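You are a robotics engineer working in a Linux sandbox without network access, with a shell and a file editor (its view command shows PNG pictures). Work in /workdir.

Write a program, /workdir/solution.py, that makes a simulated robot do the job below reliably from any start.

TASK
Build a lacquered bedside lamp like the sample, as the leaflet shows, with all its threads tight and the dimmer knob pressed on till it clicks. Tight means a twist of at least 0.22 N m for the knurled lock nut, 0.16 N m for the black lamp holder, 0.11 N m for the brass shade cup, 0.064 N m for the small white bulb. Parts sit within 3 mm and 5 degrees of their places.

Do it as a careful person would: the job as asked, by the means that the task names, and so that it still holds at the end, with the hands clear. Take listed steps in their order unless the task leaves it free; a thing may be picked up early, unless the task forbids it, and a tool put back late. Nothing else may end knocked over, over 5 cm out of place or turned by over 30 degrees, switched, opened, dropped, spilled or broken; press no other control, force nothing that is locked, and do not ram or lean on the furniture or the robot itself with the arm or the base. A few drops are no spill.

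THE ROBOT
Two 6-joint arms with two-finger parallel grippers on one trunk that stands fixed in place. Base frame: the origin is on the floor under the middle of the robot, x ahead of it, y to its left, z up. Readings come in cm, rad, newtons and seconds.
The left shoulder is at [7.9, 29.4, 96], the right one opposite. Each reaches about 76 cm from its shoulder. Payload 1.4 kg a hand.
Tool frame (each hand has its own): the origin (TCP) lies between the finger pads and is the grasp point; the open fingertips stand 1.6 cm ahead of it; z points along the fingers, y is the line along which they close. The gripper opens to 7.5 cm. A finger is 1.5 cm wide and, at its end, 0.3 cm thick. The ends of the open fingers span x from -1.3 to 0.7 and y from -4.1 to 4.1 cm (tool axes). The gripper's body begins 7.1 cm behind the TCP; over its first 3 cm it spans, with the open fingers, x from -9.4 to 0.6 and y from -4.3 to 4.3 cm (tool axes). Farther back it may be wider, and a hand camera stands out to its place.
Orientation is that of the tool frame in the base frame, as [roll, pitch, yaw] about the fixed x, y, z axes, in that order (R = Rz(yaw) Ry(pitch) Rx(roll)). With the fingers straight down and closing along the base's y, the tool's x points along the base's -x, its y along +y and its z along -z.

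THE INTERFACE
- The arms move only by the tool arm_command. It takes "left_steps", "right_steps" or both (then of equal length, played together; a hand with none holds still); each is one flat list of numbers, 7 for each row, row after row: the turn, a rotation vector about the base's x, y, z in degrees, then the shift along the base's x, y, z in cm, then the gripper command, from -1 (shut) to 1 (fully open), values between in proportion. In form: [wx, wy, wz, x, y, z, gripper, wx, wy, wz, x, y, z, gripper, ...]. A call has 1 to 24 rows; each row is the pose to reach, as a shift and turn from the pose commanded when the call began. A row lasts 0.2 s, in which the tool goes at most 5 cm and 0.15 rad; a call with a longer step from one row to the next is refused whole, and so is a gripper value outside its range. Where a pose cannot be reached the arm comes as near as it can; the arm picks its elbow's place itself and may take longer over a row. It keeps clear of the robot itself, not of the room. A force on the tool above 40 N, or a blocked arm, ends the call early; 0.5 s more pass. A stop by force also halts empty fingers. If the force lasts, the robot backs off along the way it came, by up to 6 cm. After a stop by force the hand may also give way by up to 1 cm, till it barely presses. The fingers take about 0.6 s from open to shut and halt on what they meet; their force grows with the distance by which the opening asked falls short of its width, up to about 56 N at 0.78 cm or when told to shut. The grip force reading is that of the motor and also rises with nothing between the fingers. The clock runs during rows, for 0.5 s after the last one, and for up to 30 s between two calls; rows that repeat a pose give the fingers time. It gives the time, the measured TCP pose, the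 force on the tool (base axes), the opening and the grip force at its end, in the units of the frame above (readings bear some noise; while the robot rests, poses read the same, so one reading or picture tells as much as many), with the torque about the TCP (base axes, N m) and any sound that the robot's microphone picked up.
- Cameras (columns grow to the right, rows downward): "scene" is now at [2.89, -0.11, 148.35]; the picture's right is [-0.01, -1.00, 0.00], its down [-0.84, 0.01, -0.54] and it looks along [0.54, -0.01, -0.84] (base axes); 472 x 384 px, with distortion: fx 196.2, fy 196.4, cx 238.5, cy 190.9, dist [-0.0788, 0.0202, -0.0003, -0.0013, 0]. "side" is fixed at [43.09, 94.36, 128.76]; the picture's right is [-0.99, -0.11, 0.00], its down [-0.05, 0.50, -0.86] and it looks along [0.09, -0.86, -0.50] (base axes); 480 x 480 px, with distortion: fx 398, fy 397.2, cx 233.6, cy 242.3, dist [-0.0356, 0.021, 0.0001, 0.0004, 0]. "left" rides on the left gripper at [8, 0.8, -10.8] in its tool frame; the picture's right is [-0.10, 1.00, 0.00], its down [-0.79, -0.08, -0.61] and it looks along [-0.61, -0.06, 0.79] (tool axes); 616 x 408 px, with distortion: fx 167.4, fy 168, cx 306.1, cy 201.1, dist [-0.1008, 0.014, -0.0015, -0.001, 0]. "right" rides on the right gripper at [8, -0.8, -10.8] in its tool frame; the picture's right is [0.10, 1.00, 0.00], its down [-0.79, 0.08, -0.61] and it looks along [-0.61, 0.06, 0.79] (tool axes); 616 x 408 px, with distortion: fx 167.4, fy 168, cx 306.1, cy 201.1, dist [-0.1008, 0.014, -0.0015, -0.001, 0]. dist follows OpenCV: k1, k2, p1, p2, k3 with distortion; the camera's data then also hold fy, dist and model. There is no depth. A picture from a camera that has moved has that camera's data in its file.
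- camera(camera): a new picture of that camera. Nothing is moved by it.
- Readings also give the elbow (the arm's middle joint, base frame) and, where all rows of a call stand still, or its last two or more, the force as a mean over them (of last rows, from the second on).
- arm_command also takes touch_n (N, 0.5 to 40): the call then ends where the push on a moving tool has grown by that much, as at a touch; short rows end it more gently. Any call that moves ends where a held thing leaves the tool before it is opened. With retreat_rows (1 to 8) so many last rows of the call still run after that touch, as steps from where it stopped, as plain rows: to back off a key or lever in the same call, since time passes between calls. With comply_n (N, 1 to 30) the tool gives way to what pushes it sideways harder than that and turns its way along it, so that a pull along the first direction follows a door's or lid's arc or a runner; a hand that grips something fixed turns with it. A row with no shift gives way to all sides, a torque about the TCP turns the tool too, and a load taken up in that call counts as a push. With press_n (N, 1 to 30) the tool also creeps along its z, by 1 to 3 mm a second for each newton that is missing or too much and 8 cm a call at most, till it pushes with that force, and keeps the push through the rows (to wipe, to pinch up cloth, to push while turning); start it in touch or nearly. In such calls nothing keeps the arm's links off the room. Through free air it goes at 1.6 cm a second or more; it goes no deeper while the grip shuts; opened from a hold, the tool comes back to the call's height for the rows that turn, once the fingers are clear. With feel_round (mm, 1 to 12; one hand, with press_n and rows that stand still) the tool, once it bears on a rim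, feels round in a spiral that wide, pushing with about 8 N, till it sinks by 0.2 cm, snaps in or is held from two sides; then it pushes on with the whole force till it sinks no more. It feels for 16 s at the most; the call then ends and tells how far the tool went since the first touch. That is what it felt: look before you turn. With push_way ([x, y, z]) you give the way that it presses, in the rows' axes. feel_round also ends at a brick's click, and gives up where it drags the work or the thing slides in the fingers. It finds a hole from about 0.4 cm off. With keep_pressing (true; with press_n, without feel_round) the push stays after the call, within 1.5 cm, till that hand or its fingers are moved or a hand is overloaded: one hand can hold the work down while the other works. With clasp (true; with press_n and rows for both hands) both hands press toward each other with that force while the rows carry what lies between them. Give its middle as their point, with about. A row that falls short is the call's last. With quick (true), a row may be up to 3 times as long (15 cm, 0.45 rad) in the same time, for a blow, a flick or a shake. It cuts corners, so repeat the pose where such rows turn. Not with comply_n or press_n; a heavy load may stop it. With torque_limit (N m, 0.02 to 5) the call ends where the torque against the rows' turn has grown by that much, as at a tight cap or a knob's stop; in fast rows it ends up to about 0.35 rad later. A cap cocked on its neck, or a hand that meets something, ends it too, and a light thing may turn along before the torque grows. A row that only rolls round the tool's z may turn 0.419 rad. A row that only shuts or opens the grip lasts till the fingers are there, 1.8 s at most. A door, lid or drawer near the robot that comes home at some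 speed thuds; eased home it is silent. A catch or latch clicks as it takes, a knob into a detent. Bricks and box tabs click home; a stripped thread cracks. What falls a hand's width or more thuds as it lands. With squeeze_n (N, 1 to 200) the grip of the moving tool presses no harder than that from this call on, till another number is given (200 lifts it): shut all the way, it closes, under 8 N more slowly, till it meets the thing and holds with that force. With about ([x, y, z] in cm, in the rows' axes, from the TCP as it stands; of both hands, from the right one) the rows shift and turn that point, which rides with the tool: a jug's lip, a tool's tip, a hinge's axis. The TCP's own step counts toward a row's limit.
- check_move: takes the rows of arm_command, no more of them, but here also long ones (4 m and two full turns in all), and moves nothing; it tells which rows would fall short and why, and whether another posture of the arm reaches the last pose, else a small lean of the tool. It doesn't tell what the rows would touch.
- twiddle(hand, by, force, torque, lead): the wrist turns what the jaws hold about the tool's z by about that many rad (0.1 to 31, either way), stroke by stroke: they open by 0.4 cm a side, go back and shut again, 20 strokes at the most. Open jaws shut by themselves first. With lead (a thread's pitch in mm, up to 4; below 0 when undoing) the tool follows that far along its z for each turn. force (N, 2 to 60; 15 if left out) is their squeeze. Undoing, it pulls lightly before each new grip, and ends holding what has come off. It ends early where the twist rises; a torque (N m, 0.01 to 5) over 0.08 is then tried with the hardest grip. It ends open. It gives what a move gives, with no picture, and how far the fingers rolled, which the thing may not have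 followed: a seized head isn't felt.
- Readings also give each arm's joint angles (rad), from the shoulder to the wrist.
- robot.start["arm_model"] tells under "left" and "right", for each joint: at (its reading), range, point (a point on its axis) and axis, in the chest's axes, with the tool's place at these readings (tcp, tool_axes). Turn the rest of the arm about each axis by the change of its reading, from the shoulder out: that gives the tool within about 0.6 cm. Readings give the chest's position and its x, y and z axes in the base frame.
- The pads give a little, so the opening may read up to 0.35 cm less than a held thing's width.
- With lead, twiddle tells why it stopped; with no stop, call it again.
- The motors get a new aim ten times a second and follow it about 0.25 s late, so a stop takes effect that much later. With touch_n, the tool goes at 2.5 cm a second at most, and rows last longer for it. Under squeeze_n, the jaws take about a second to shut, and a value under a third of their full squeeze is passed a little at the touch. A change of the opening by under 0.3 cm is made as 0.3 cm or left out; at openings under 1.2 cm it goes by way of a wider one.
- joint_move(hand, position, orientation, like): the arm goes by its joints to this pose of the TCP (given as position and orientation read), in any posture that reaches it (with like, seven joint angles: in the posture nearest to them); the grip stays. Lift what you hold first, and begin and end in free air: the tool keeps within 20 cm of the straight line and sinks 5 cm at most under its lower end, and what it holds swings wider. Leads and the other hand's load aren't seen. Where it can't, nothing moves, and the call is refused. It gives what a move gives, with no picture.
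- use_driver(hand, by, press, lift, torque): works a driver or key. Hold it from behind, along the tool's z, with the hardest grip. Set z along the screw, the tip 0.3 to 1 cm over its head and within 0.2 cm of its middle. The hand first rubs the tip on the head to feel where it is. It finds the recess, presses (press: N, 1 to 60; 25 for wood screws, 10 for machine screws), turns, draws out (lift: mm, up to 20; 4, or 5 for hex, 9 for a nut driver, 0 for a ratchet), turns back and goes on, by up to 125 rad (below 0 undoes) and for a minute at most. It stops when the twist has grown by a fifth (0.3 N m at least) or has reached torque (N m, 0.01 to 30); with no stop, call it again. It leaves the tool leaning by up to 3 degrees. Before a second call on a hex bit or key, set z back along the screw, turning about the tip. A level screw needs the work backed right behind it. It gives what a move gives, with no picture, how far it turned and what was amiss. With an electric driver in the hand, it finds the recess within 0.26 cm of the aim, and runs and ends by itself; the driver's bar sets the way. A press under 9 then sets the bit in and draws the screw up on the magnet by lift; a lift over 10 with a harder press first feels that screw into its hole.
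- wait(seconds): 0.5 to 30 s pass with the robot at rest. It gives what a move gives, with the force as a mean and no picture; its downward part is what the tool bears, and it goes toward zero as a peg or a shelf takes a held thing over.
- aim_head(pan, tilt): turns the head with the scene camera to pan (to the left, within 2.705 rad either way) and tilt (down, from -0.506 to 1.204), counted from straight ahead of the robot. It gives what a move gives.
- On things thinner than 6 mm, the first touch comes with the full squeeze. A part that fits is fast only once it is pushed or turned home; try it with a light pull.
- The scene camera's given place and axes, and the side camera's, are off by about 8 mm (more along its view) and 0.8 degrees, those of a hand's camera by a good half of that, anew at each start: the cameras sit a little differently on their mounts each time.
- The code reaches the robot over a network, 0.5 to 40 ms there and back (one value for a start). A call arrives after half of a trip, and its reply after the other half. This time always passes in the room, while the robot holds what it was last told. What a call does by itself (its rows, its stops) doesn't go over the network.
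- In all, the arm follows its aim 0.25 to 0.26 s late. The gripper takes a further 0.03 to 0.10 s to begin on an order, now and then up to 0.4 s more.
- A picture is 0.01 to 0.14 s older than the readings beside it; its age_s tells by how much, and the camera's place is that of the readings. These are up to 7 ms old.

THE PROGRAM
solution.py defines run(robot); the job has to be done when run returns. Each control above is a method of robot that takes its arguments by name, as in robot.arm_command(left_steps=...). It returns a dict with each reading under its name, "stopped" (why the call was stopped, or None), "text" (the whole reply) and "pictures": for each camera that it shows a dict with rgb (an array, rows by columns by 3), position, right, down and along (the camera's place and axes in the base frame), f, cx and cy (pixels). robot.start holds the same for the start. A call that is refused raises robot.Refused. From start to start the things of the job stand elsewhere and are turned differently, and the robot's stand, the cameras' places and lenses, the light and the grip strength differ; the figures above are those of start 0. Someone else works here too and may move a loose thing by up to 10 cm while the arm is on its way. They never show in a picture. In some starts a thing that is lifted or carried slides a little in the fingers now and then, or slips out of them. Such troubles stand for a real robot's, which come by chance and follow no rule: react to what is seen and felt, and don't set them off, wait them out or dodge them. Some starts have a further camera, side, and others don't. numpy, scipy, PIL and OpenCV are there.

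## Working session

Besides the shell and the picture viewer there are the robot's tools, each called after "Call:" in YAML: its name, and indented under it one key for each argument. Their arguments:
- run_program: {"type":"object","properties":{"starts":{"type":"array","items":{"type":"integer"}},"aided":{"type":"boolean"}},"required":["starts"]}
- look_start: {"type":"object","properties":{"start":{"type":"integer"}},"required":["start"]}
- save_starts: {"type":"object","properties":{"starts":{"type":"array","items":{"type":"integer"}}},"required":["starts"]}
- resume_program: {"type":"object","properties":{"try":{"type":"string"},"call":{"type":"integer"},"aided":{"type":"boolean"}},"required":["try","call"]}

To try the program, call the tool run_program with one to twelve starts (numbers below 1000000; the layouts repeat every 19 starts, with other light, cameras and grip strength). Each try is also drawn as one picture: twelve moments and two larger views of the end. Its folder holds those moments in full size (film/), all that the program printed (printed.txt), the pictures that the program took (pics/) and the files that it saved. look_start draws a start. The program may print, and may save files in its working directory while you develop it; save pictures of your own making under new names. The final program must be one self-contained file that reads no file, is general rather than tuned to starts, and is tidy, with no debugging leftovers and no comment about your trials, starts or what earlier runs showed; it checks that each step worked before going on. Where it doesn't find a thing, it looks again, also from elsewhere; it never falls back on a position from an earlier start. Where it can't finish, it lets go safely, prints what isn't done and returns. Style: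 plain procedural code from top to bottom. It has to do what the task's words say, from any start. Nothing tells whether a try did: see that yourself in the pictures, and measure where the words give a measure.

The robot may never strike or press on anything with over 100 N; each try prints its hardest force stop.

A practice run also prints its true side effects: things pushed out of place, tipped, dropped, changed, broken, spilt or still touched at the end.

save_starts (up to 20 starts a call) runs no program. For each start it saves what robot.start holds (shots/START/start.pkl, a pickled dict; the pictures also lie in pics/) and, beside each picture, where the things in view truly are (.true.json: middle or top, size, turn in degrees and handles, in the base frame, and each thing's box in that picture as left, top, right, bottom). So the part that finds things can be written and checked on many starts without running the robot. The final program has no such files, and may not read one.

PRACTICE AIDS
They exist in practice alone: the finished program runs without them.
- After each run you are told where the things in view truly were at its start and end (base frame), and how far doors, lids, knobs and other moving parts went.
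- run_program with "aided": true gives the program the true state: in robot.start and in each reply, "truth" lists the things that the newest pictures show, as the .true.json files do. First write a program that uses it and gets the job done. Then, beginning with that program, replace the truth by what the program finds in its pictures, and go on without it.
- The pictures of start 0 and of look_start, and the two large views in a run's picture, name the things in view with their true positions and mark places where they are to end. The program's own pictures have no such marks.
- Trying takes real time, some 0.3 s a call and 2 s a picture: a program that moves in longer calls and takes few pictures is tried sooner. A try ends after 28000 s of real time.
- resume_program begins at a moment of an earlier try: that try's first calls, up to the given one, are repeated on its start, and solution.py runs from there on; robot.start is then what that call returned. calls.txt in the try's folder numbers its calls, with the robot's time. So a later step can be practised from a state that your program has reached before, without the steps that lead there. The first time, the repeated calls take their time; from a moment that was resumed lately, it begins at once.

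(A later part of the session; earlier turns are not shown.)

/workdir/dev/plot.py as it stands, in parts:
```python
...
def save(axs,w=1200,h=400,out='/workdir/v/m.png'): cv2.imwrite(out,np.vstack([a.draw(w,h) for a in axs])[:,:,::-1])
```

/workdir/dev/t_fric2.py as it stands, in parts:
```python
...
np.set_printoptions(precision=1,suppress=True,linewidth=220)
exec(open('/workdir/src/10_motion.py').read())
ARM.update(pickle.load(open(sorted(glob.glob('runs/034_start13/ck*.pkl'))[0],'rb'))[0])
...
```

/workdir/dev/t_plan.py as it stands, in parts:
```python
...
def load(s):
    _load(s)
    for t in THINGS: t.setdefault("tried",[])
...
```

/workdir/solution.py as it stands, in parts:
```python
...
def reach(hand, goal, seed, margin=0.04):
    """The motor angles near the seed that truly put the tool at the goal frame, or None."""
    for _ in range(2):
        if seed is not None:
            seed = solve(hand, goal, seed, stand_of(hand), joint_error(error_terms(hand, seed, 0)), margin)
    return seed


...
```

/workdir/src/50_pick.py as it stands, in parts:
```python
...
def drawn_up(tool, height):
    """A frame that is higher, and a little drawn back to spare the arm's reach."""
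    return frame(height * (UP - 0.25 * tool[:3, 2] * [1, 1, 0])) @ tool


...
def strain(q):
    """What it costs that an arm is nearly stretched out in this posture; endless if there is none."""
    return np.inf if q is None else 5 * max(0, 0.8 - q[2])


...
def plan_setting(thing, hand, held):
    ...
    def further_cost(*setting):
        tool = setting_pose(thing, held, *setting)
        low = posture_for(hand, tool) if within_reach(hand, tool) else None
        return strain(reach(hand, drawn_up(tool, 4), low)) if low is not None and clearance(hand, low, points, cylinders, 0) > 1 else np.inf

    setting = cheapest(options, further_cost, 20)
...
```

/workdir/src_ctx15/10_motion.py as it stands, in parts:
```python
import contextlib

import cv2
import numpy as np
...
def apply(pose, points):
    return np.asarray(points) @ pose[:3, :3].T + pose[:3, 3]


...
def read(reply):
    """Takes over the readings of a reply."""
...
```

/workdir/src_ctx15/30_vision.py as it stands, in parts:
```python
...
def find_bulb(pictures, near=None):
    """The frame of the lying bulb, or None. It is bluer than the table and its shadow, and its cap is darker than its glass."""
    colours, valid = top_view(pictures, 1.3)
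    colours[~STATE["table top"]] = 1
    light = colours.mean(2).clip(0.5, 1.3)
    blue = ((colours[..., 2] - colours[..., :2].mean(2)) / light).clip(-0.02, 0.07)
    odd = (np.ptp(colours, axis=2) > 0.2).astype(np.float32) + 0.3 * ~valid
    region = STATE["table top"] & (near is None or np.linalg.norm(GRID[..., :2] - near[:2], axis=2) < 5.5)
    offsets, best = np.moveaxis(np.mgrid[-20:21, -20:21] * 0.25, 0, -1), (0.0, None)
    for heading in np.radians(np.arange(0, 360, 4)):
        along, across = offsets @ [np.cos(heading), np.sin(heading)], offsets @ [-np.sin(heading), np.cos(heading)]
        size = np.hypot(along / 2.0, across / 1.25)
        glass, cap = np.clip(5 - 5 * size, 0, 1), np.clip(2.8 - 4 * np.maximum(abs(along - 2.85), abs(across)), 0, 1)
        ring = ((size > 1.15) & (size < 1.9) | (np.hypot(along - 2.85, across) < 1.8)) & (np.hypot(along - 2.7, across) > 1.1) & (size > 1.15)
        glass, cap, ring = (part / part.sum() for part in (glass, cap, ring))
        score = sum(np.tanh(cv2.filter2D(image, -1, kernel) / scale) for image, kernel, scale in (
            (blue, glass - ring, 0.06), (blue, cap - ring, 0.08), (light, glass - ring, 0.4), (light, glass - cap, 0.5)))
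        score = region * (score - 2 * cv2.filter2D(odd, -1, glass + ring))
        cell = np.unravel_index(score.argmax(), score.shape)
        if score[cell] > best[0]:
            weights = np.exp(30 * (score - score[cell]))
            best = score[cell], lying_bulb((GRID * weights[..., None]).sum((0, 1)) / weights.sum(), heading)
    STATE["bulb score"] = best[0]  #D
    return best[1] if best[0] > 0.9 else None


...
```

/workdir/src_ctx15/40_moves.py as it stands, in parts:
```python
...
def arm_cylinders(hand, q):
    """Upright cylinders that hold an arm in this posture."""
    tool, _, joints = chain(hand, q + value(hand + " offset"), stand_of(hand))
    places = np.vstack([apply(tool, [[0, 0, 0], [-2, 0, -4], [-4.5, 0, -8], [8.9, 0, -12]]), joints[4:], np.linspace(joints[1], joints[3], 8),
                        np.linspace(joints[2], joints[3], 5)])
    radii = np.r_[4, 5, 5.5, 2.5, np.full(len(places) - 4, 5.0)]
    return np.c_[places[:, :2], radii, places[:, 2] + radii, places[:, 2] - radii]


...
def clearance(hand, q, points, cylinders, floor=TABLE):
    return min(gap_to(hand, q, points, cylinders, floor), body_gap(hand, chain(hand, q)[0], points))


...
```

```bash
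cd /workdir && python3 - <<'E'
def sub(path, old, new):
    s=open(path).read(); assert s.count(old)==1,(path,old,s.count(old)); open(path,'w').write(s.replace(old,new))
sub('src/10_motion.py','''import contextlib

import cv2''','''"""Builds the bedside lamp: stacks the turned parts on the rod, screws on nut, holder, cup and bulb, sets on shade and crown,
and presses the knob home.

The places of the things and the errors of arms and cameras are kept in one estimate, the belief, which every picture refines.
Lengths are in cm; tilts, headings and turns of threads in degrees; joint angles and rotation vectors in rad.
"""
import contextlib

import cv2''')
sub('src/30_vision.py','''        ring = ((size > 1.15) & (size < 1.9) | (np.hypot(along - 2.85, across) < 1.8)) & (np.hypot(along - 2.7, across) > 1.1) & (size > 1.15)
''','''        ring = (size > 1.15) & (np.hypot(along - 2.7, across) > 1.1) & ((size < 1.9) | (np.hypot(along - 2.85, across) < 1.8))
''')
sub('src/40_moves.py','''    places = np.vstack([apply(tool, [[0, 0, 0], [-2, 0, -4], [-4.5, 0, -8], [8.9, 0, -12]]), joints[4:], np.linspace(joints[1], joints[3], 8),
                        np.linspace(joints[2], joints[3], 5)])
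''','''    places = np.vstack([apply(tool, [[0, 0, 0], [-2, 0, -4], [-4.5, 0, -8], [8.9, 0, -12]]), joints[4:],
                        np.linspace(joints[1], joints[3], 8), np.linspace(joints[2], joints[3], 5)])
''')
sub('src/50_pick.py','''        return strain(reach(hand, drawn_up(tool, 4), low)) if low is not None and clearance(hand, low, points, cylinders, 0) > 1 else np.inf
''','''        if low is None or clearance(hand, low, points, cylinders, 0) <= 1:
            return np.inf
        return strain(reach(hand, drawn_up(tool, 4), low))
''')
E
python3 dev/build.py && cp solution.py final_037.py && rm -rf src_run037 && cp -r src src_run037 && grep -n "^ *#" solution.py | grep -v -- "-----" && python3 -c "
for s in [300,304,305,306,307,308,310,311,313,314,317,321]: print(s, s%19, end='; ')"
```

```text
68:# How far each joint trails its command, going forward and going back; the shoulder as when it bears 10 N m.
247:# Colour and outline of each kind of thing: convex pieces, each as (radius, height) pairs about the thing's axis.
268:# The parts in the order of building. Their levels, like all heights on the lamp, are counted from the foot of its base.
275:# One finger with the jaws shut, and the gripper's body, wrist and camera, as corners in the tool frame.
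1258:# Places of the left hand from which the table is looked over: x, y, z, tilt and heading.
1261:# By how much a thing may have moved unseen: on the table, between the fingers, and as it was let go on the lamp.
1327:# For each kind: the width between the fingers, and the height over its foot of its waist, where the fingers take it.
1331:# The least and the best tilt of the tool for putting a thing on.
1669:# For the parts that do not just slip over the rod: the height of the rim that they go over or into, and how deep they are then in.
1672:# Wiggling takes a thing outward, so those with a narrow way in are aimed short of it by so much.
1674:# For the threaded parts: their turns and pitch, and the twist that makes them tight.
1817:# Parts are turned by swinging the hand round the lamp, up to 54 degrees either way. It takes hold on their flats, 36 degrees apart.
1819:# For tightening: the squeeze, the weight that keeps the whole lamp from turning along, the twist to spare, and the longest firm turn.
1820:# The nut gets most to spare, as part of its twist goes into rubbing on the stack under it.
300 15; 304 0; 305 1; 306 2; 307 3; 308 4; 310 6; 311 7; 313 9; 314 10; 317 13; 321 17; 
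```

Call:
run_program:
  starts: [300,305,306,309,311,313,314,315,316,318,320,321]

```text
start 300: the program ran to its end; ended at 2531 s after 1453 calls; force stops 0; side effects: none; picture: runs/037_start300/film.png
truly, at the start (base frame, cm): red cone middle [52.8, 31.4, 74.9], turned -42.0 degrees; yellow disc middle [49.7, 46.8, 74.4], turned 98.0 degrees; green bead middle [64.3, 23.1, 74.9], turned 163.0 degrees; brass spacer middle [43.7, 5.0, 74.4], turned -73.0 degrees; black vase middle [40.8, 25.3, 75.6], turned 140.0 degrees; brass spacer middle [64.9, 32.6, 74.4], turned -33.0 degrees; red bead middle [42.0, 35.3, 74.9], turned 154.0 degrees; yellow disc middle [39.3, 57.3, 74.4], turned 102.0 degrees; blue bead middle [57.1, 41.2, 74.9], turned -135.0 degrees; green neck middle [36.3, 17.9, 74.7], turned -85.0 degrees; amber lamp shade middle [69.9, 11.2, 77.9], turned -61.0 degrees; black shade crown middle [53.2, 21.5, 75.0], turned 180.0 degrees; knurled lock nut middle [55.3, -16.7, 74.4], turned -59.0 degrees; black lamp holder middle [44.4, 14.3, 75.7], turned -19.0 degrees; brass shade cup middle [38.9, -34.3, 74.7], turned -32.0 degrees; small white bulb middle [47.5, -0.6, 75.3], turned 119.0 degrees
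truly, at the end (base frame, cm): red cone middle [54.1, 9.7, 77.4], turned -82.0 degrees; yellow disc middle [54.0, 9.6, 78.7], turned 24.0 degrees; green bead middle [54.1, 9.7, 80.1], turned 124.0 degrees; brass spacer middle [54.0, 9.6, 81.4], turned -92.0 degrees; black vase middle [54.1, 9.7, 83.3], turned 58.0 degrees; brass spacer middle [54.1, 9.7, 85.3], turned -128.0 degrees; red bead middle [54.1, 9.6, 86.6], turned 44.0 degrees; yellow disc middle [54.0, 9.6, 88.0], turned -37.0 degrees; blue bead middle [54.0, 9.6, 89.3], turned 96.0 degrees; green neck middle [54.0, 9.7, 90.9], turned -119.0 degrees; amber lamp shade middle [54.0, 9.6, 98.3], turned -43.0 degrees; black shade crown middle [54.0, 9.6, 102.5], turned -168.0 degrees; knurled lock nut middle [54.0, 9.6, 92.1], turned -152.0 degrees; black lamp holder middle [54.0, 9.6, 94.5], turned -33.0 degrees; brass shade cup middle [54.0, 9.6, 94.7], turned 29.0 degrees; small white bulb middle [54.0, 9.6, 97.6], turned -169.0 degrees
Trouble with the nut: stopped in row 6 (left hand): the held thing left the tool; the commanded pose is now the measured one
Trouble with the bulb: the right arm cannot reach along its way
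Trouble with the knob: the fingers did not shut on the knob
Trouble with the knob: the right arm fell short of its place
Trouble with the knob: the fingers did not shut on the knob
The lamp is built.

start 305: the program ran to its end; ended at 1830 s after 1053 calls; force stops 0; side effects: none; picture: runs/037_start305/film.png
truly, at the start (base frame, cm): red cone middle [60.2, 29.3, 74.9], turned -102.0 degrees; yellow disc middle [40.3, 17.1, 74.4], turned -115.0 degrees; green bead middle [50.3, 37.8, 74.9], turned 98.0 degrees; brass spacer middle [53.0, 47.3, 74.4], turned -73.0 degrees; black vase middle [70.7, -0.1, 75.6], turned -12.0 degrees; brass spacer middle [67.1, 20.6, 74.4], turned 26.0 degrees; red bead middle [47.7, 11.1, 74.9], turned 171.0 degrees; yellow disc middle [64.3, 40.4, 74.4], turned 124.0 degrees; blue bead middle [47.9, 19.5, 74.9], turned 123.0 degrees; green neck middle [35.8, -18.5, 74.7], turned -61.0 degrees; amber lamp shade middle [46.1, -20.9, 77.9], turned 27.0 degrees; black shade crown middle [54.8, -17.2, 75.0], turned 103.0 degrees; knurled lock nut middle [47.9, -10.7, 74.4], turned 151.0 degrees; black lamp holder middle [64.0, -11.3, 75.7], turned -92.0 degrees; brass shade cup middle [51.4, -47.8, 74.7], turned 65.0 degrees; small white bulb middle [52.5, -37.0, 75.3], turned -117.0 degrees
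truly, at the end (base frame, cm): red cone middle [55.0, -0.3, 77.4], turned -143.0 degrees; yellow disc middle [55.0, -0.2, 88.0], turned -139.0 degrees; green bead middle [55.0, -0.2, 80.1], turned 51.0 degrees; brass spacer middle [55.1, -0.2, 85.4], turned -133.0 degrees; black vase middle [55.0, -0.2, 83.4], turned -14.0 degrees; brass spacer middle [55.0, -0.3, 81.4], turned -3.0 degrees; red bead middle [55.1, -0.2, 86.7], turned 153.0 degrees; yellow disc middle [55.0, -0.2, 78.7], turned 73.0 degrees; blue bead middle [55.1, -0.2, 89.4], turned 99.0 degrees; green neck middle [54.9, -0.2, 91.0], turned 163.0 degrees; amber lamp shade middle [55.0, -0.2, 98.3], turned 46.0 degrees; black shade crown middle [55.2, -0.1, 102.5], turned 119.0 degrees; knurled lock nut middle [55.0, -0.2, 92.1], turned 175.0 degrees; black lamp holder middle [55.0, -0.2, 94.5], turned -67.0 degrees; brass shade cup middle [55.0, -0.2, 94.7], turned 115.0 degrees; yellow dimmer knob middle [50.3, 0.1, 77.2], turned 46.0 degrees
The lamp is built.

start 306: the program ran to its end; ended at 1928 s after 1090 calls; force stops 0; side effects: none; picture: runs/037_start306/film.png
truly, at the start (base frame, cm): red cone middle [34.8, 1.8, 74.9], turned 88.0 degrees; yellow disc middle [34.5, 37.1, 74.4], turned 24.0 degrees; green bead middle [35.6, 17.1, 74.9], turned 88.0 degrees; brass spacer middle [41.8, 34.4, 74.4], turned -40.0 degrees; black vase middle [45.2, 26.0, 75.6], turned 72.0 degrees; brass spacer middle [61.7, 15.9, 74.4], turned -135.0 degrees; red bead middle [61.1, 9.6, 74.9], turned 167.0 degrees; yellow disc middle [41.7, 45.7, 74.4], turned -113.0 degrees; blue bead middle [53.1, 24.0, 74.9], turned 150.0 degrees; green neck middle [45.0, -45.2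, 74.7], turned -171.0 degrees; amber lamp shade middle [53.7, -29.9, 77.9], turned -12.0 degrees; black shade crown middle [35.7, -15.4, 75.0], turned 176.0 degrees; knurled lock nut middle [37.8, -5.1, 74.4], turned -130.0 degrees; black lamp holder middle [48.6, 14.0, 75.7], turned 2.0 degrees; brass shade cup middle [51.1, -17.4, 74.7], turned 172.0 degrees; small white bulb middle [35.9, -24.9, 75.3], turned 99.0 degrees
truly, at the end (base frame, cm): red cone middle [50.1, -0.5, 77.4], turned 64.0 degrees; yellow disc middle [50.2, -0.5, 78.7], turned -11.0 degrees; green bead middle [50.1, -0.5, 80.1], turned 62.0 degrees; brass spacer middle [50.1, -0.6, 81.4], turned -99.0 degrees; black vase middle [50.2, -0.5, 83.4], turned 4.0 degrees; brass spacer middle [50.1, -0.5, 85.3], turned 162.0 degrees; red bead middle [50.2, -0.5, 86.6], turned 103.0 degrees; yellow disc middle [50.2, -0.4, 88.0], turned 125.0 degrees; blue bead middle [50.2, -0.5, 89.3], turned 55.0 degrees; green neck middle [50.1, -0.6, 90.9], turned -31.0 degrees; amber lamp shade middle [50.2, -0.5, 98.3], turned 22.0 degrees; black shade crown middle [50.2, -0.4, 102.5], turned 179.0 degrees; knurled lock nut middle [50.1, -0.5, 92.1], turned 138.0 degrees; black lamp holder middle [50.1, -0.5, 94.5], turned -13.0 degrees; brass shade cup middle [50.1, -0.5, 94.7], turned -178.0 degrees; small white bulb middle [50.1, -0.5, 97.6], turned -138.0 degrees
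The lamp is built.

start 309: the program ran to its end; ended at 2211 s after 1305 calls; force stops 0; side effects: none; picture: runs/037_start309/film.png
truly, at the start (base frame, cm): red cone middle [62.7, 8.1, 74.9], turned -26.0 degrees; yellow disc middle [44.2, 10.5, 74.4], turned -7.0 degrees; green bead middle [42.7, 2.8, 74.9], turned 124.0 degrees; brass spacer middle [46.9, 34.1, 74.4], turned 74.0 degrees; black vase middle [37.9, 35.2, 75.6], turned -142.0 degrees; brass spacer middle [41.4, 23.2, 74.4], turned -63.0 degrees; red bead middle [59.1, 25.2, 74.9], turned 90.0 degrees; yellow disc middle [58.0, 33.4, 74.4], turned -106.0 degrees; blue bead middle [66.0, 16.5, 74.9], turned 48.0 degrees; green neck middle [36.3, -31.7, 74.7], turned 11.0 degrees; amber lamp shade middle [60.9, -18.4, 77.9], turned 44.0 degrees; black shade crown middle [41.2, -6.2, 75.0], turned 67.0 degrees; knurled lock nut middle [71.5, -8.8, 74.4], turned 106.0 degrees; black lamp holder middle [67.4, -0.7, 75.7], turned -52.0 degrees; brass shade cup middle [58.2, -29.3, 74.7], turned 172.0 degrees; small white bulb middle [41.6, -22.5, 75.3], turned 152.0 degrees
truly, at the end (base frame, cm): red cone middle [54.6, -6.3, 77.4], turned -54.0 degrees; yellow disc middle [54.6, -6.3, 88.0], turned -35.0 degrees; green bead middle [54.6, -6.2, 80.1], turned 113.0 degrees; brass spacer middle [54.6, -6.2, 81.4], turned 22.0 degrees; black vase middle [54.6, -6.2, 83.4], turned 120.0 degrees; brass spacer middle [54.6, -6.2, 85.4], turned -105.0 degrees; red bead middle [54.7, -6.3, 86.7], turned 41.0 degrees; yellow disc middle [54.6, -6.3, 78.7], turned -158.0 degrees; blue bead middle [54.6, -6.3, 89.4], turned 9.0 degrees; green neck middle [54.5, -6.3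, 91.0], turned 82.0 degrees; amber lamp shade middle [54.6, -6.1, 98.3], turned 63.0 degrees; black shade crown middle [54.6, -6.0, 102.5], turned 63.0 degrees; knurled lock nut middle [54.6, -6.2, 92.1], turned 121.0 degrees; black lamp holder middle [54.6, -6.2, 94.5], turned -76.0 degrees; brass shade cup middle [54.6, -6.2, 94.7], turned -162.0 degrees; small white bulb middle [54.6, -6.2, 97.6], turned -107.0 degrees
The lamp is built.

start 311: the program ran to its end; ended at 1820 s after 1031 calls; force stops 0; side effects: none; picture: runs/037_start311/film.png
truly, at the start (base frame, cm): red cone middle [38.2, 4.0, 74.9], turned -169.0 degrees; yellow disc middle [31.7, 27.9, 74.4], turned -86.0 degrees; green bead middle [49.9, 37.4, 74.9], turned -111.0 degrees; brass spacer middle [33.2, 43.6, 74.4], turned -129.0 degrees; black vase middle [42.0, 54.7, 75.6], turned -143.0 degrees; brass spacer middle [65.5, 6.6, 74.4], turned -81.0 degrees; red bead middle [37.5, 14.6, 74.9], turned -144.0 degrees; yellow disc middle [59.9, 19.3, 74.4], turned 12.0 degrees; blue bead middle [58.5, 33.7, 74.9], turned -90.0 degrees; green neck middle [43.8, -8.1, 74.7], turned -2.0 degrees; amber lamp shade middle [35.3, -14.6, 77.9], turned -173.0 degrees; black shade crown middle [43.2, 23.1, 75.0], turned -113.0 degrees; knurled lock nut middle [64.6, -15.6, 74.4], turned 13.0 degrees; black lamp holder middle [61.5, -0.4, 75.7], turned 29.0 degrees; brass shade cup middle [50.8, -16.3, 74.7], turned 155.0 degrees; small white bulb middle [40.1, -20.1, 75.3], turned 80.0 degrees
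truly, at the end (base frame, cm): red cone middle [50.6, 2.1, 77.4], turned 153.0 degrees; yellow disc middle [50.6, 2.0, 78.7], turned -150.0 degrees; green bead middle [50.6, 2.0, 80.1], turned -177.0 degrees; brass spacer middle [50.6, 2.0, 81.4], turned 99.0 degrees; black vase middle [50.6, 2.0, 83.3], turned 89.0 degrees; brass spacer middle [50.7, 2.1, 85.3], turned -147.0 degrees; red bead middle [50.6, 2.0, 86.6], turned 136.0 degrees; yellow disc middle [50.6, 2.0, 88.0], turned -92.0 degrees; blue bead middle [50.6, 2.0, 89.3], turned 143.0 degrees; green neck middle [50.5, 2.0, 90.9], turned 176.0 degrees; amber lamp shade middle [50.5, 2.0, 98.3], turned 171.0 degrees; black shade crown middle [50.6, 2.0, 102.5], turned -136.0 degrees; knurled lock nut middle [50.6, 2.1, 92.1], turned -73.0 degrees; black lamp holder middle [50.6, 2.1, 94.5], turned 20.0 degrees; brass shade cup middle [50.6, 2.1, 94.7], turned 171.0 degrees; small white bulb middle [50.6, 2.1, 97.6], turned -92.0 degrees
The lamp is built.

start 313: the program ran to its end; ended at 1929 s after 1108 calls; force stops 0; side effects: none; picture: runs/037_start313/film.png
truly, at the start (base frame, cm): red cone middle [57.0, 51.7, 74.9], turned 149.0 degrees; yellow disc middle [34.4, 17.4, 74.4], turned -45.0 degrees; green bead middle [36.8, 42.0, 74.9], turned -49.0 degrees; brass spacer middle [38.9, -5.4, 74.4], turned -145.0 degrees; black vase middle [65.1, 6.8, 75.6], turned -126.0 degrees; brass spacer middle [67.1, 14.9, 74.4], turned -86.0 degrees; red bead middle [32.7, 0.7, 74.9], turned 115.0 degrees; yellow disc middle [47.4, 24.6, 74.4], turned -53.0 degrees; blue bead middle [55.5, 37.2, 74.9], turned 95.0 degrees; green neck middle [32.1, -25.9, 74.7], turned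 91.0 degrees; amber lamp shade middle [59.3, -28.1, 77.9], turned 54.0 degrees; black shade crown middle [51.4, -8.9, 75.0], turned -115.0 degrees; knurled lock nut middle [47.7, 16.3, 74.4], turned -159.0 degrees; black lamp holder middle [34.4, -11.1, 75.7], turned -127.0 degrees; brass shade cup middle [48.3, -29.7, 74.7], turned 97.0 degrees; small white bulb middle [65.5, -7.8, 75.3], turned 167.0 degrees
truly, at the end (base frame, cm): red cone middle [50.2, 4.4, 77.4], turned 90.0 degrees; yellow disc middle [50.1, 4.4, 88.0], turned -29.0 degrees; green bead middle [50.2, 4.4, 80.1], turned -81.0 degrees; brass spacer middle [50.2, 4.4, 81.4], turned -144.0 degrees; black vase middle [50.2, 4.3, 83.4], turned -133.0 degrees; brass spacer middle [50.2, 4.4, 85.4], turned -112.0 degrees; red bead middle [50.2, 4.3, 86.7], turned 122.0 degrees; yellow disc middle [50.2, 4.3, 78.7], turned -71.0 degrees; blue bead middle [50.2, 4.4, 89.4], turned 39.0 degrees; green neck middle [50.2, 4.3, 91.0], turned -90.0 degrees; amber lamp shade middle [50.2, 4.5, 98.3], turned 90.0 degrees; black shade crown middle [50.2, 4.5, 102.5], turned -103.0 degrees; knurled lock nut middle [50.2, 4.4, 92.1], turned -149.0 degrees; black lamp holder middle [50.2, 4.4, 94.5], turned -127.0 degrees; brass shade cup middle [50.2, 4.4, 94.7], turned 156.0 degrees; small white bulb middle [50.2, 4.4, 97.6], turned -169.0 degrees
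Trouble with the cup: stopped in row 7 (right hand): the held thing left the tool; the commanded pose is now the measured one
The lamp is built.

start 314: the program ran to its end; ended at 2088 s after 1226 calls; force stops 0; side effects: none; picture: runs/037_start314/film.png
truly, at the start (base frame, cm): red cone middle [51.5, 16.4, 74.9], turned -64.0 degrees; yellow disc middle [34.0, 34.1, 74.4], turned -5.0 degrees; green bead middle [35.5, 44.9, 74.9], turned 138.0 degrees; brass spacer middle [32.1, 10.1, 74.4], turned 105.0 degrees; black vase middle [52.9, 46.8, 75.6], turned -146.0 degrees; brass spacer middle [30.8, 21.1, 74.4], turned 137.0 degrees; red bead middle [37.7, 9.3, 74.9], turned 83.0 degrees; yellow disc middle [39.1, 23.1, 74.4], turned 75.0 degrees; blue bead middle [63.9, 36.2, 74.9], turned -95.0 degrees; green neck middle [64.3, -4.0, 74.7], turned 13.0 degrees; amber lamp shade middle [49.4, -21.6, 77.9], turned -26.0 degrees; black shade crown middle [59.0, -18.8, 75.0], turned -66.0 degrees; knurled lock nut middle [39.3, -1.7, 74.4], turned -6.0 degrees; black lamp holder middle [47.5, -41.0, 75.7], turned -40.0 degrees; brass shade cup middle [35.1, -11.5, 74.7], turned 99.0 degrees; small white bulb middle [42.0, -26.6, 75.3], turned 74.0 degrees
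truly, at the end (base frame, cm): red cone middle [50.4, -0.1, 77.4], turned -83.0 degrees; yellow disc middle [50.3, -0.1, 78.7], turned -108.0 degrees; green bead middle [50.4, -0.1, 80.1], turned 56.0 degrees; brass spacer middle [50.4, 0.0, 85.3], turned 62.0 degrees; black vase middle [50.4, -0.1, 83.3], turned 111.0 degrees; brass spacer middle [50.4, -0.1, 81.4], turned 147.0 degrees; red bead middle [50.4, -0.1, 86.6], turned 7.0 degrees; yellow disc middle [50.4, -0.1, 88.0], turned -29.0 degrees; blue bead middle [50.4, -0.1, 89.3], turned 148.0 degrees; green neck middle [50.3, -0.1, 90.9], turned 32.0 degrees; amber lamp shade middle [50.4, 0.0, 98.3], turned -1.0 degrees; black shade crown middle [50.4, 0.0, 102.5], turned -17.0 degrees; knurled lock nut middle [50.3, -0.1, 92.1], turned -113.0 degrees; black lamp holder middle [50.3, -0.1, 94.5], turned 14.0 degrees; brass shade cup middle [50.3, -0.1, 94.7], turned 98.0 degrees; small white bulb middle [50.3, -0.1, 97.6], turned -137.0 degrees
Trouble with the crown: stopped in row 7 (right hand): the held thing left the tool; the commanded pose is now the measured one
The lamp is built.

start 315: the program ran to its end; ended at 1776 s after 993 calls; force stops 0; side effects: none; picture: runs/037_start315/film.png
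truly, at the start (base frame, cm): red cone middle [33.0, 4.5, 74.9], turned 64.0 degrees; yellow disc middle [51.2, 25.5, 74.4], turned 125.0 degrees; green bead middle [42.5, 38.3, 74.9], turned 88.0 degrees; brass spacer middle [31.6, 12.0, 74.4], turned -47.0 degrees; black vase middle [44.1, 47.5, 75.6], turned 141.0 degrees; brass spacer middle [37.6, 11.6, 74.4], turned 171.0 degrees; red bead middle [56.5, 49.7, 74.9], turned 5.0 degrees; yellow disc middle [62.7, 38.6, 74.4], turned -40.0 degrees; blue bead middle [39.8, 27.7, 74.9], turned 61.0 degrees; green neck middle [61.6, 0.0, 74.7], turned -28.0 degrees; amber lamp shade middle [47.7, -22.0, 77.9], turned -160.0 degrees; black shade crown middle [56.1, -21.2, 75.0], turned -7.0 degrees; knurled lock nut middle [43.8, 16.3, 74.4], turned -160.0 degrees; black lamp holder middle [36.8, -41.8, 75.7], turned 78.0 degrees; brass shade cup middle [44.1, -12.3, 74.7], turned -145.0 degrees; small white bulb middle [34.7, -8.0, 75.3], turned -74.0 degrees
truly, at the end (base frame, cm): red cone middle [50.3, 3.6, 77.4], turned 37.0 degrees; yellow disc middle [50.3, 3.6, 88.0], turned 83.0 degrees; green bead middle [50.4, 3.7, 80.1], turned 29.0 degrees; brass spacer middle [50.4, 3.7, 85.4], turned -19.0 degrees; black vase middle [50.4, 3.7, 83.4], turned 74.0 degrees; brass spacer middle [50.3, 3.7, 81.4], turned 157.0 degrees; red bead middle [50.4, 3.6, 86.7], turned -64.0 degrees; yellow disc middle [50.4, 3.6, 78.7], turned -98.0 degrees; blue bead middle [50.4, 3.6, 89.4], turned 32.0 degrees; green neck middle [50.3, 3.6, 91.0], turned 65.0 degrees; amber lamp shade middle [50.3, 3.7, 98.3], turned -135.0 degrees; black shade crown middle [50.3, 3.7, 102.5], turned 34.0 degrees; knurled lock nut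 middle [50.4, 3.6, 92.1], turned -174.0 degrees; black lamp holder middle [50.4, 3.6, 94.5], turned 128.0 degrees; brass shade cup middle [50.4, 3.6, 94.7], turned -140.0 degrees; small white bulb middle [50.4, 3.6, 97.6], turned -134.0 degrees
Trouble with the blue bead: the blue bead is not where it was
The lamp is built.

start 316: the program ran to its end; ended at 1948 s after 1090 calls; force stops 0; side effects: none; picture: runs/037_start316/film.png
truly, at the start (base frame, cm): red cone middle [50.6, 35.2, 74.9], turned 171.0 degrees; yellow disc middle [43.1, 16.0, 74.4], turned -82.0 degrees; green bead middle [29.9, 40.7, 74.9], turned -47.0 degrees; brass spacer middle [44.1, 39.5, 74.4], turned 152.0 degrees; black vase middle [38.4, 30.0, 75.6], turned -60.0 degrees; brass spacer middle [63.5, 0.9, 74.4], turned 146.0 degrees; red bead middle [55.8, 22.2, 74.9], turned -21.0 degrees; yellow disc middle [35.9, 7.7, 74.4], turned -156.0 degrees; blue bead middle [30.3, 17.3, 74.9], turned 50.0 degrees; green neck middle [63.3, -29.7, 74.7], turned -30.0 degrees; amber lamp shade middle [54.5, -33.3, 77.9], turned -19.0 degrees; black shade crown middle [62.2, -7.6, 75.0], turned -96.0 degrees; knurled lock nut middle [44.3, -45.1, 74.4], turned 8.0 degrees; black lamp holder middle [53.9, 12.6, 75.7], turned -69.0 degrees; brass shade cup middle [28.6, -27.1, 74.7], turned -57.0 degrees; small white bulb middle [50.1, -16.3, 75.3], turned -24.0 degrees
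truly, at the end (base frame, cm): red cone middle [49.8, -0.3, 77.4], turned 138.0 degrees; yellow disc middle [49.8, -0.3, 88.0], turned -109.0 degrees; green bead middle [49.8, -0.2, 80.1], turned -160.0 degrees; brass spacer middle [49.8, -0.2, 85.4], turned 97.0 degrees; black vase middle [49.7, -0.3, 83.4], turned -76.0 degrees; brass spacer middle [49.7, -0.2, 81.4], turned 142.0 degrees; red bead middle [49.7, -0.2, 86.7], turned -50.0 degrees; yellow disc middle [49.8, -0.3, 78.7], turned -145.0 degrees; blue bead middle [49.8, -0.2, 89.4], turned 77.0 degrees; green neck middle [49.8, -0.3, 91.0], turned 63.0 degrees; amber lamp shade middle [49.8, -0.2, 98.3], turned 20.0 degrees; black shade crown middle [49.9, -0.2, 102.5], turned -83.0 degrees; knurled lock nut middle [49.8, -0.2, 92.1], turned 104.0 degrees; black lamp holder middle [49.8, -0.2, 94.5], turned -88.0 degrees; brass shade cup middle [49.8, -0.2, 94.7], turned -12.0 degrees; small white bulb middle [49.8, -0.2, 97.6], turned -132.0 degrees
Trouble with the nut: the fingers did not shut on the nut
The lamp is built.

start 318: the program ran to its end; ended at 1945 s after 1052 calls; force stops 0; side effects: none; picture: runs/037_start318/film.png
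truly, at the start (base frame, cm): red cone middle [31.1, 10.4, 74.9], turned -109.0 degrees; yellow disc middle [53.1, 40.1, 74.4], turned 117.0 degrees; green bead middle [57.7, 4.5, 74.9], turned -158.0 degrees; brass spacer middle [37.8, 37.7, 74.4], turned 86.0 degrees; black vase middle [27.4, 36.1, 75.6], turned -132.0 degrees; brass spacer middle [45.9, 24.6, 74.4], turned 97.0 degrees; red bead middle [32.2, 45.5, 74.9], turned 88.0 degrees; yellow disc middle [44.3, 39.5, 74.4], turned 174.0 degrees; blue bead middle [52.3, 17.3, 74.9], turned 161.0 degrees; green neck middle [29.8, -18.3, 74.7], turned 165.0 degrees; amber lamp shade middle [53.8, -8.9, 77.9], turned -162.0 degrees; black shade crown middle [36.2, 20.1, 75.0], turned 122.0 degrees; knurled lock nut middle [26.6, -4.0, 74.4], turned 88.0 degrees; black lamp holder middle [45.0, -6.9, 75.7], turned 17.0 degrees; brass shade cup middle [45.9, -24.5, 74.7], turned 95.0 degrees; small white bulb middle [42.4, -32.8, 75.3], turned 166.0 degrees
truly, at the end (base frame, cm): red cone middle [45.3, 4.7, 77.4], turned -72.0 degrees; yellow disc middle [45.3, 4.7, 88.0], turned 63.0 degrees; green bead middle [45.3, 4.6, 80.1], turned -155.0 degrees; brass spacer middle [45.3, 4.7, 85.4], turned 56.0 degrees; black vase middle [45.2, 4.6, 83.4], turned -178.0 degrees; brass spacer middle [45.3, 4.6, 81.4], turned 67.0 degrees; red bead middle [45.3, 4.7, 86.7], turned -24.0 degrees; yellow disc middle [45.3, 4.7, 78.7], turned 122.0 degrees; blue bead middle [45.3, 4.7, 89.4], turned 135.0 degrees; green neck middle [45.3, 4.6, 91.0], turned -146.0 degrees; amber lamp shade middle [45.3, 4.7, 98.3], turned -143.0 degrees; black shade crown middle [45.4, 4.8, 102.5], turned 106.0 degrees; knurled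 lock nut middle [45.3, 4.7, 92.1], turned 61.0 degrees; black lamp holder middle [45.3, 4.7, 94.5], turned 26.0 degrees; brass shade cup middle [45.3, 4.7, 94.7], turned 122.0 degrees; small white bulb middle [45.3, 4.7, 97.6], turned -98.0 degrees
Trouble with the vase: stopped in row 7 (right hand): the held thing left the tool; the commanded pose is now the measured one
The lamp is built.

start 320: the program ran to its end; ended at 2091 s after 1209 calls; force stops 0; side effects: none; picture: runs/037_start320/film.png
truly, at the start (base frame, cm): red cone middle [32.7, 46.8, 74.9], turned -79.0 degrees; yellow disc middle [36.7, 8.4, 74.4], turned 151.0 degrees; green bead middle [61.4, 3.5, 74.9], turned 42.0 degrees; brass spacer middle [47.5, 11.4, 74.4], turned -116.0 degrees; black vase middle [63.9, 21.2, 75.6], turned -148.0 degrees; brass spacer middle [66.6, 36.2, 74.4], turned -65.0 degrees; red bead middle [35.9, 20.1, 74.9], turned 29.0 degrees; yellow disc middle [52.7, 18.1, 74.4], turned -8.0 degrees; blue bead middle [40.8, 38.8, 74.9], turned -172.0 degrees; green neck middle [32.1, -25.0, 74.7], turned 8.0 degrees; amber lamp shade middle [46.7, -40.2, 77.9], turned 103.0 degrees; black shade crown middle [53.4, -20.5, 75.0], turned 95.0 degrees; knurled lock nut middle [63.1, -5.7, 74.4], turned -137.0 degrees; black lamp holder middle [38.2, -18.4, 75.7], turned 40.0 degrees; brass shade cup middle [35.4, -5.1, 74.7], turned -86.0 degrees; small white bulb middle [30.7, -32.6, 75.3], turned -178.0 degrees
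truly, at the end (base frame, cm): red cone middle [50.3, -1.0, 77.4], turned 168.0 degrees; yellow disc middle [50.2, -1.0, 88.0], turned 127.0 degrees; green bead middle [50.2, -1.0, 80.1], turned 21.0 degrees; brass spacer middle [50.3, -1.0, 85.4], turned -139.0 degrees; black vase middle [50.2, -1.0, 83.4], turned 171.0 degrees; brass spacer middle [50.2, -1.0, 81.4], turned -120.0 degrees; red bead middle [50.3, -1.0, 86.7], turned 33.0 degrees; yellow disc middle [50.3, -1.1, 78.7], turned -44.0 degrees; blue bead middle [50.3, -1.0, 89.4], turned 119.0 degrees; green neck middle [50.2, -1.0, 91.0], turned 77.0 degrees; amber lamp shade middle [50.3, -0.9, 98.3], turned 151.0 degrees; black shade crown middle [50.4, -0.8, 102.5], turned 117.0 degrees; knurled lock nut middle [50.3, -1.0, 92.1], turned -121.0 degrees; black lamp holder middle [50.3, -1.0, 94.5], turned 46.0 degrees; brass shade cup middle [50.3, -1.0, 94.7], turned -102.0 degrees; small white bulb middle [50.3, -1.0, 97.6], turned -167.0 degrees
Trouble with the nut: stopped in row 2 (right hand): the held thing left the tool; the commanded pose is now the measured one
The lamp is built.

start 321: the program ran to its end; ended at 1873 s after 1074 calls; force stops 0; side effects: none; picture: runs/037_start321/film.png
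truly, at the start (base frame, cm): red cone middle [40.0, 32.0, 74.9], turned 21.0 degrees; yellow disc middle [36.8, 12.8, 74.4], turned 58.0 degrees; green bead middle [35.4, -10.5, 74.9], turned -76.0 degrees; brass spacer middle [44.3, 0.6, 74.4], turned 62.0 degrees; black vase middle [60.7, 16.6, 75.6], turned 100.0 degrees; brass spacer middle [35.5, 22.9, 74.4], turned 99.0 degrees; red bead middle [52.5, 6.6, 74.9], turned -63.0 degrees; yellow disc middle [44.3, 21.7, 74.4], turned -29.0 degrees; blue bead middle [63.0, 24.2, 74.9], turned -63.0 degrees; green neck middle [61.0, -5.1, 74.7], turned -41.0 degrees; amber lamp shade middle [37.5, -22.8, 77.9], turned 34.0 degrees; black shade crown middle [51.1, -23.4, 75.0], turned 81.0 degrees; knurled lock nut middle [34.2, -31.5, 74.4], turned 4.0 degrees; black lamp holder middle [44.3, 6.0, 75.7], turned -64.0 degrees; brass shade cup middle [44.8, -52.7, 74.7], turned -164.0 degrees; small white bulb middle [46.2, -32.1, 75.3], turned 75.0 degrees
truly, at the end (base frame, cm): red cone middle [49.9, -10.9, 77.4], turned -34.0 degrees; yellow disc middle [50.0, -10.8, 88.0], turned 18.0 degrees; green bead middle [49.9, -10.9, 80.1], turned -94.0 degrees; brass spacer middle [50.0, -10.8, 85.4], turned 66.0 degrees; black vase middle [49.9, -10.9, 83.4], turned 56.0 degrees; brass spacer middle [49.9, -10.8, 81.4], turned 92.0 degrees; red bead middle [49.9, -10.8, 86.7], turned -92.0 degrees; yellow disc middle [50.0, -10.9, 78.7], turned -69.0 degrees; blue bead middle [50.0, -10.8, 89.4], turned -119.0 degrees; green neck middle [49.9, -10.9, 91.0], turned -36.0 degrees; amber lamp shade middle [49.8, -10.7, 98.3], turned 63.0 degrees; black shade crown middle [49.8, -10.7, 102.5], turned 87.0 degrees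; knurled lock nut middle [49.9, -10.9, 92.1], turned -10.0 degrees; black lamp holder middle [49.9, -10.9, 94.5], turned -91.0 degrees; brass shade cup middle [49.9, -10.9, 94.7], turned -116.0 degrees; small white bulb middle [49.9, -10.9, 97.6], turned -172.0 degrees
The lamp is built.
```

```bash
cd /workdir && cmp solution.py final_037.py && echo "solution.py is the file that ran" && ls runs/037_start305 runs/037_start305/film && tail -5 runs/037_start305/calls.txt | cut -c1-400 && cat runs/037_start305/printed.txt | cut -c1-300
```

```text
solution.py is the file that ran
runs/037_start305:
calls.txt
film
film.png
pics
printed.txt
solution.py

runs/037_start305/film:
00_0s.png
01_44s.png
02_108s.png
03_185s.png
04_290s.png
05_448s.png
06_622s.png
07_856s.png
08_1061s.png
09_1308s.png
10_1535s.png
11_1830s.png
1049 1816.5 s arm_command
1050 1817.6 s arm_command
1051 1819.9 s arm_command
1052 1824.7 s arm_command
1053 1830.1 s arm_command
The lamp is built.
```

View /workdir/runs/037_start305/film.png

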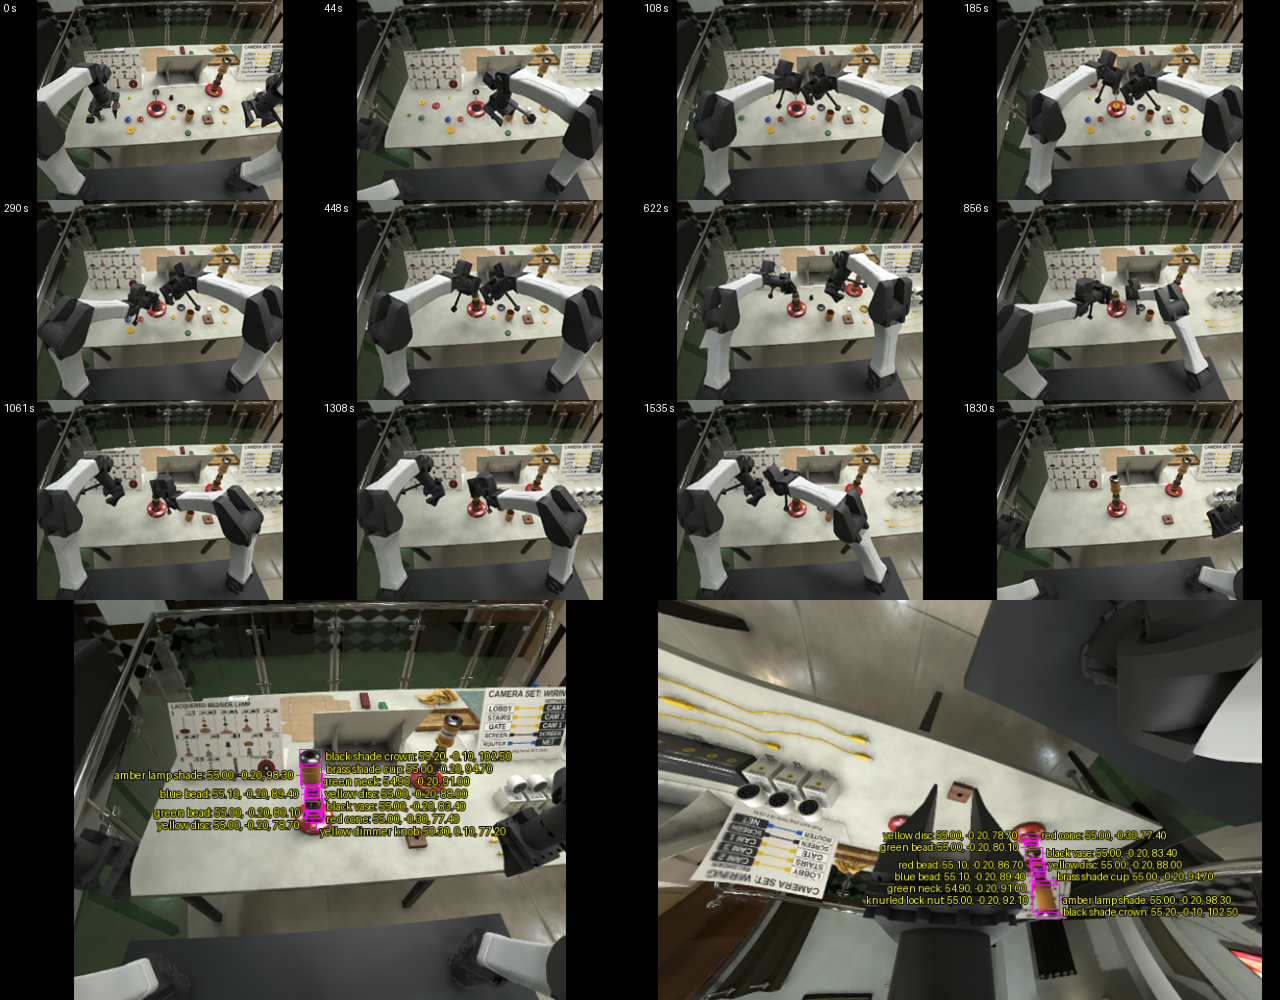

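View /workdir/runs/037_start309/film.png

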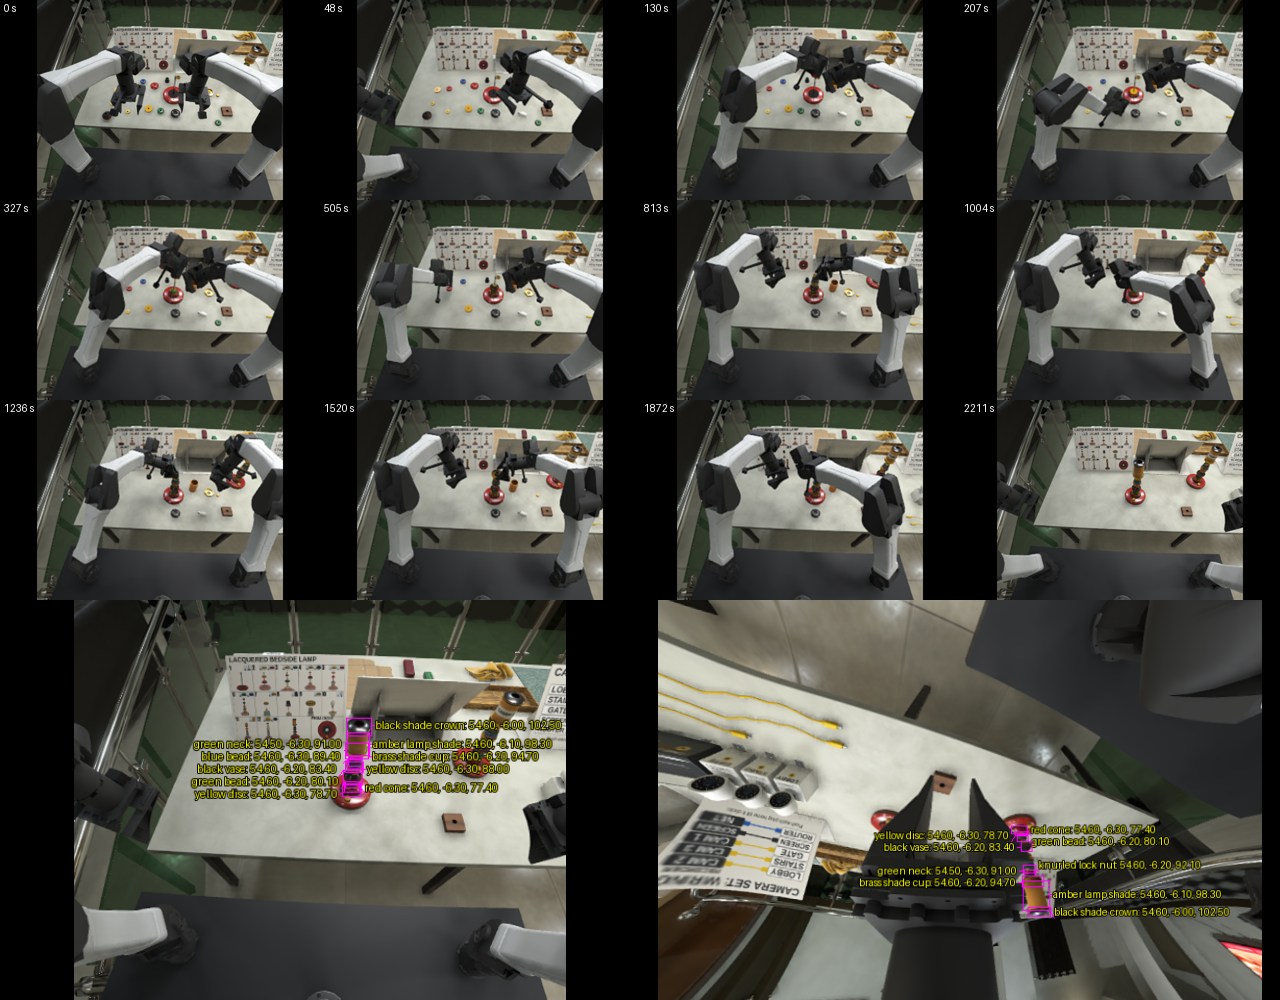

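```bash
cd /workdir && ls runs/037_start305/pics | tail -12 && python3 - <<'E'
from PIL import Image, ImageDraw
import glob, json, numpy as np, cv2
ends={300:(54,9.6),305:(55,-.2),306:(50.1,-.5),309:(54.6,-6.2),311:(50.6,2.1),313:(50.2,4.4),314:(50.3,-.1),315:(50.4,3.6),316:(49.8,-.2),318:(45.3,4.7),320:(50.3,-1),321:(49.9,-10.9)}
W=Image.new('RGB',(6*240,2*480))
for k,(s,(x,y)) in enumerate(ends.items()):
    im=Image.open(sorted(glob.glob(f'runs/037_start{s}/film/*.png'))[-1]).convert('RGB')
    j=json.load(open(sorted(glob.glob(f'runs/037_start{s}/pics/*scene.json'))[0]))
    p=np.array([x,y,89])-j['position']; z=p@j['along']; sc=im.width/472
    u,v=(j['cx']+j.get('f',196)*(p@j['right'])/z)*sc,(j['cy']+j.get('f',196)*(p@j['down'])/z)*sc
    c=im.crop((int(u-26*sc),int(v-52*sc),int(u+26*sc),int(v+52*sc))).resize((240,480),Image.LANCZOS)
    ImageDraw.Draw(c).text((4,4),str(s),fill=(255,255,0)); W.paste(c,(240*(k%6),480*(k//6)))
W.save('dev/ends037.png')
E
```

```text
957_left.json
957_left.png
962_left.json
962_left.png
967_left.json
967_left.png
972_left.json
972_left.png
978_left.json
978_left.png
989_left.json
989_left.png
```

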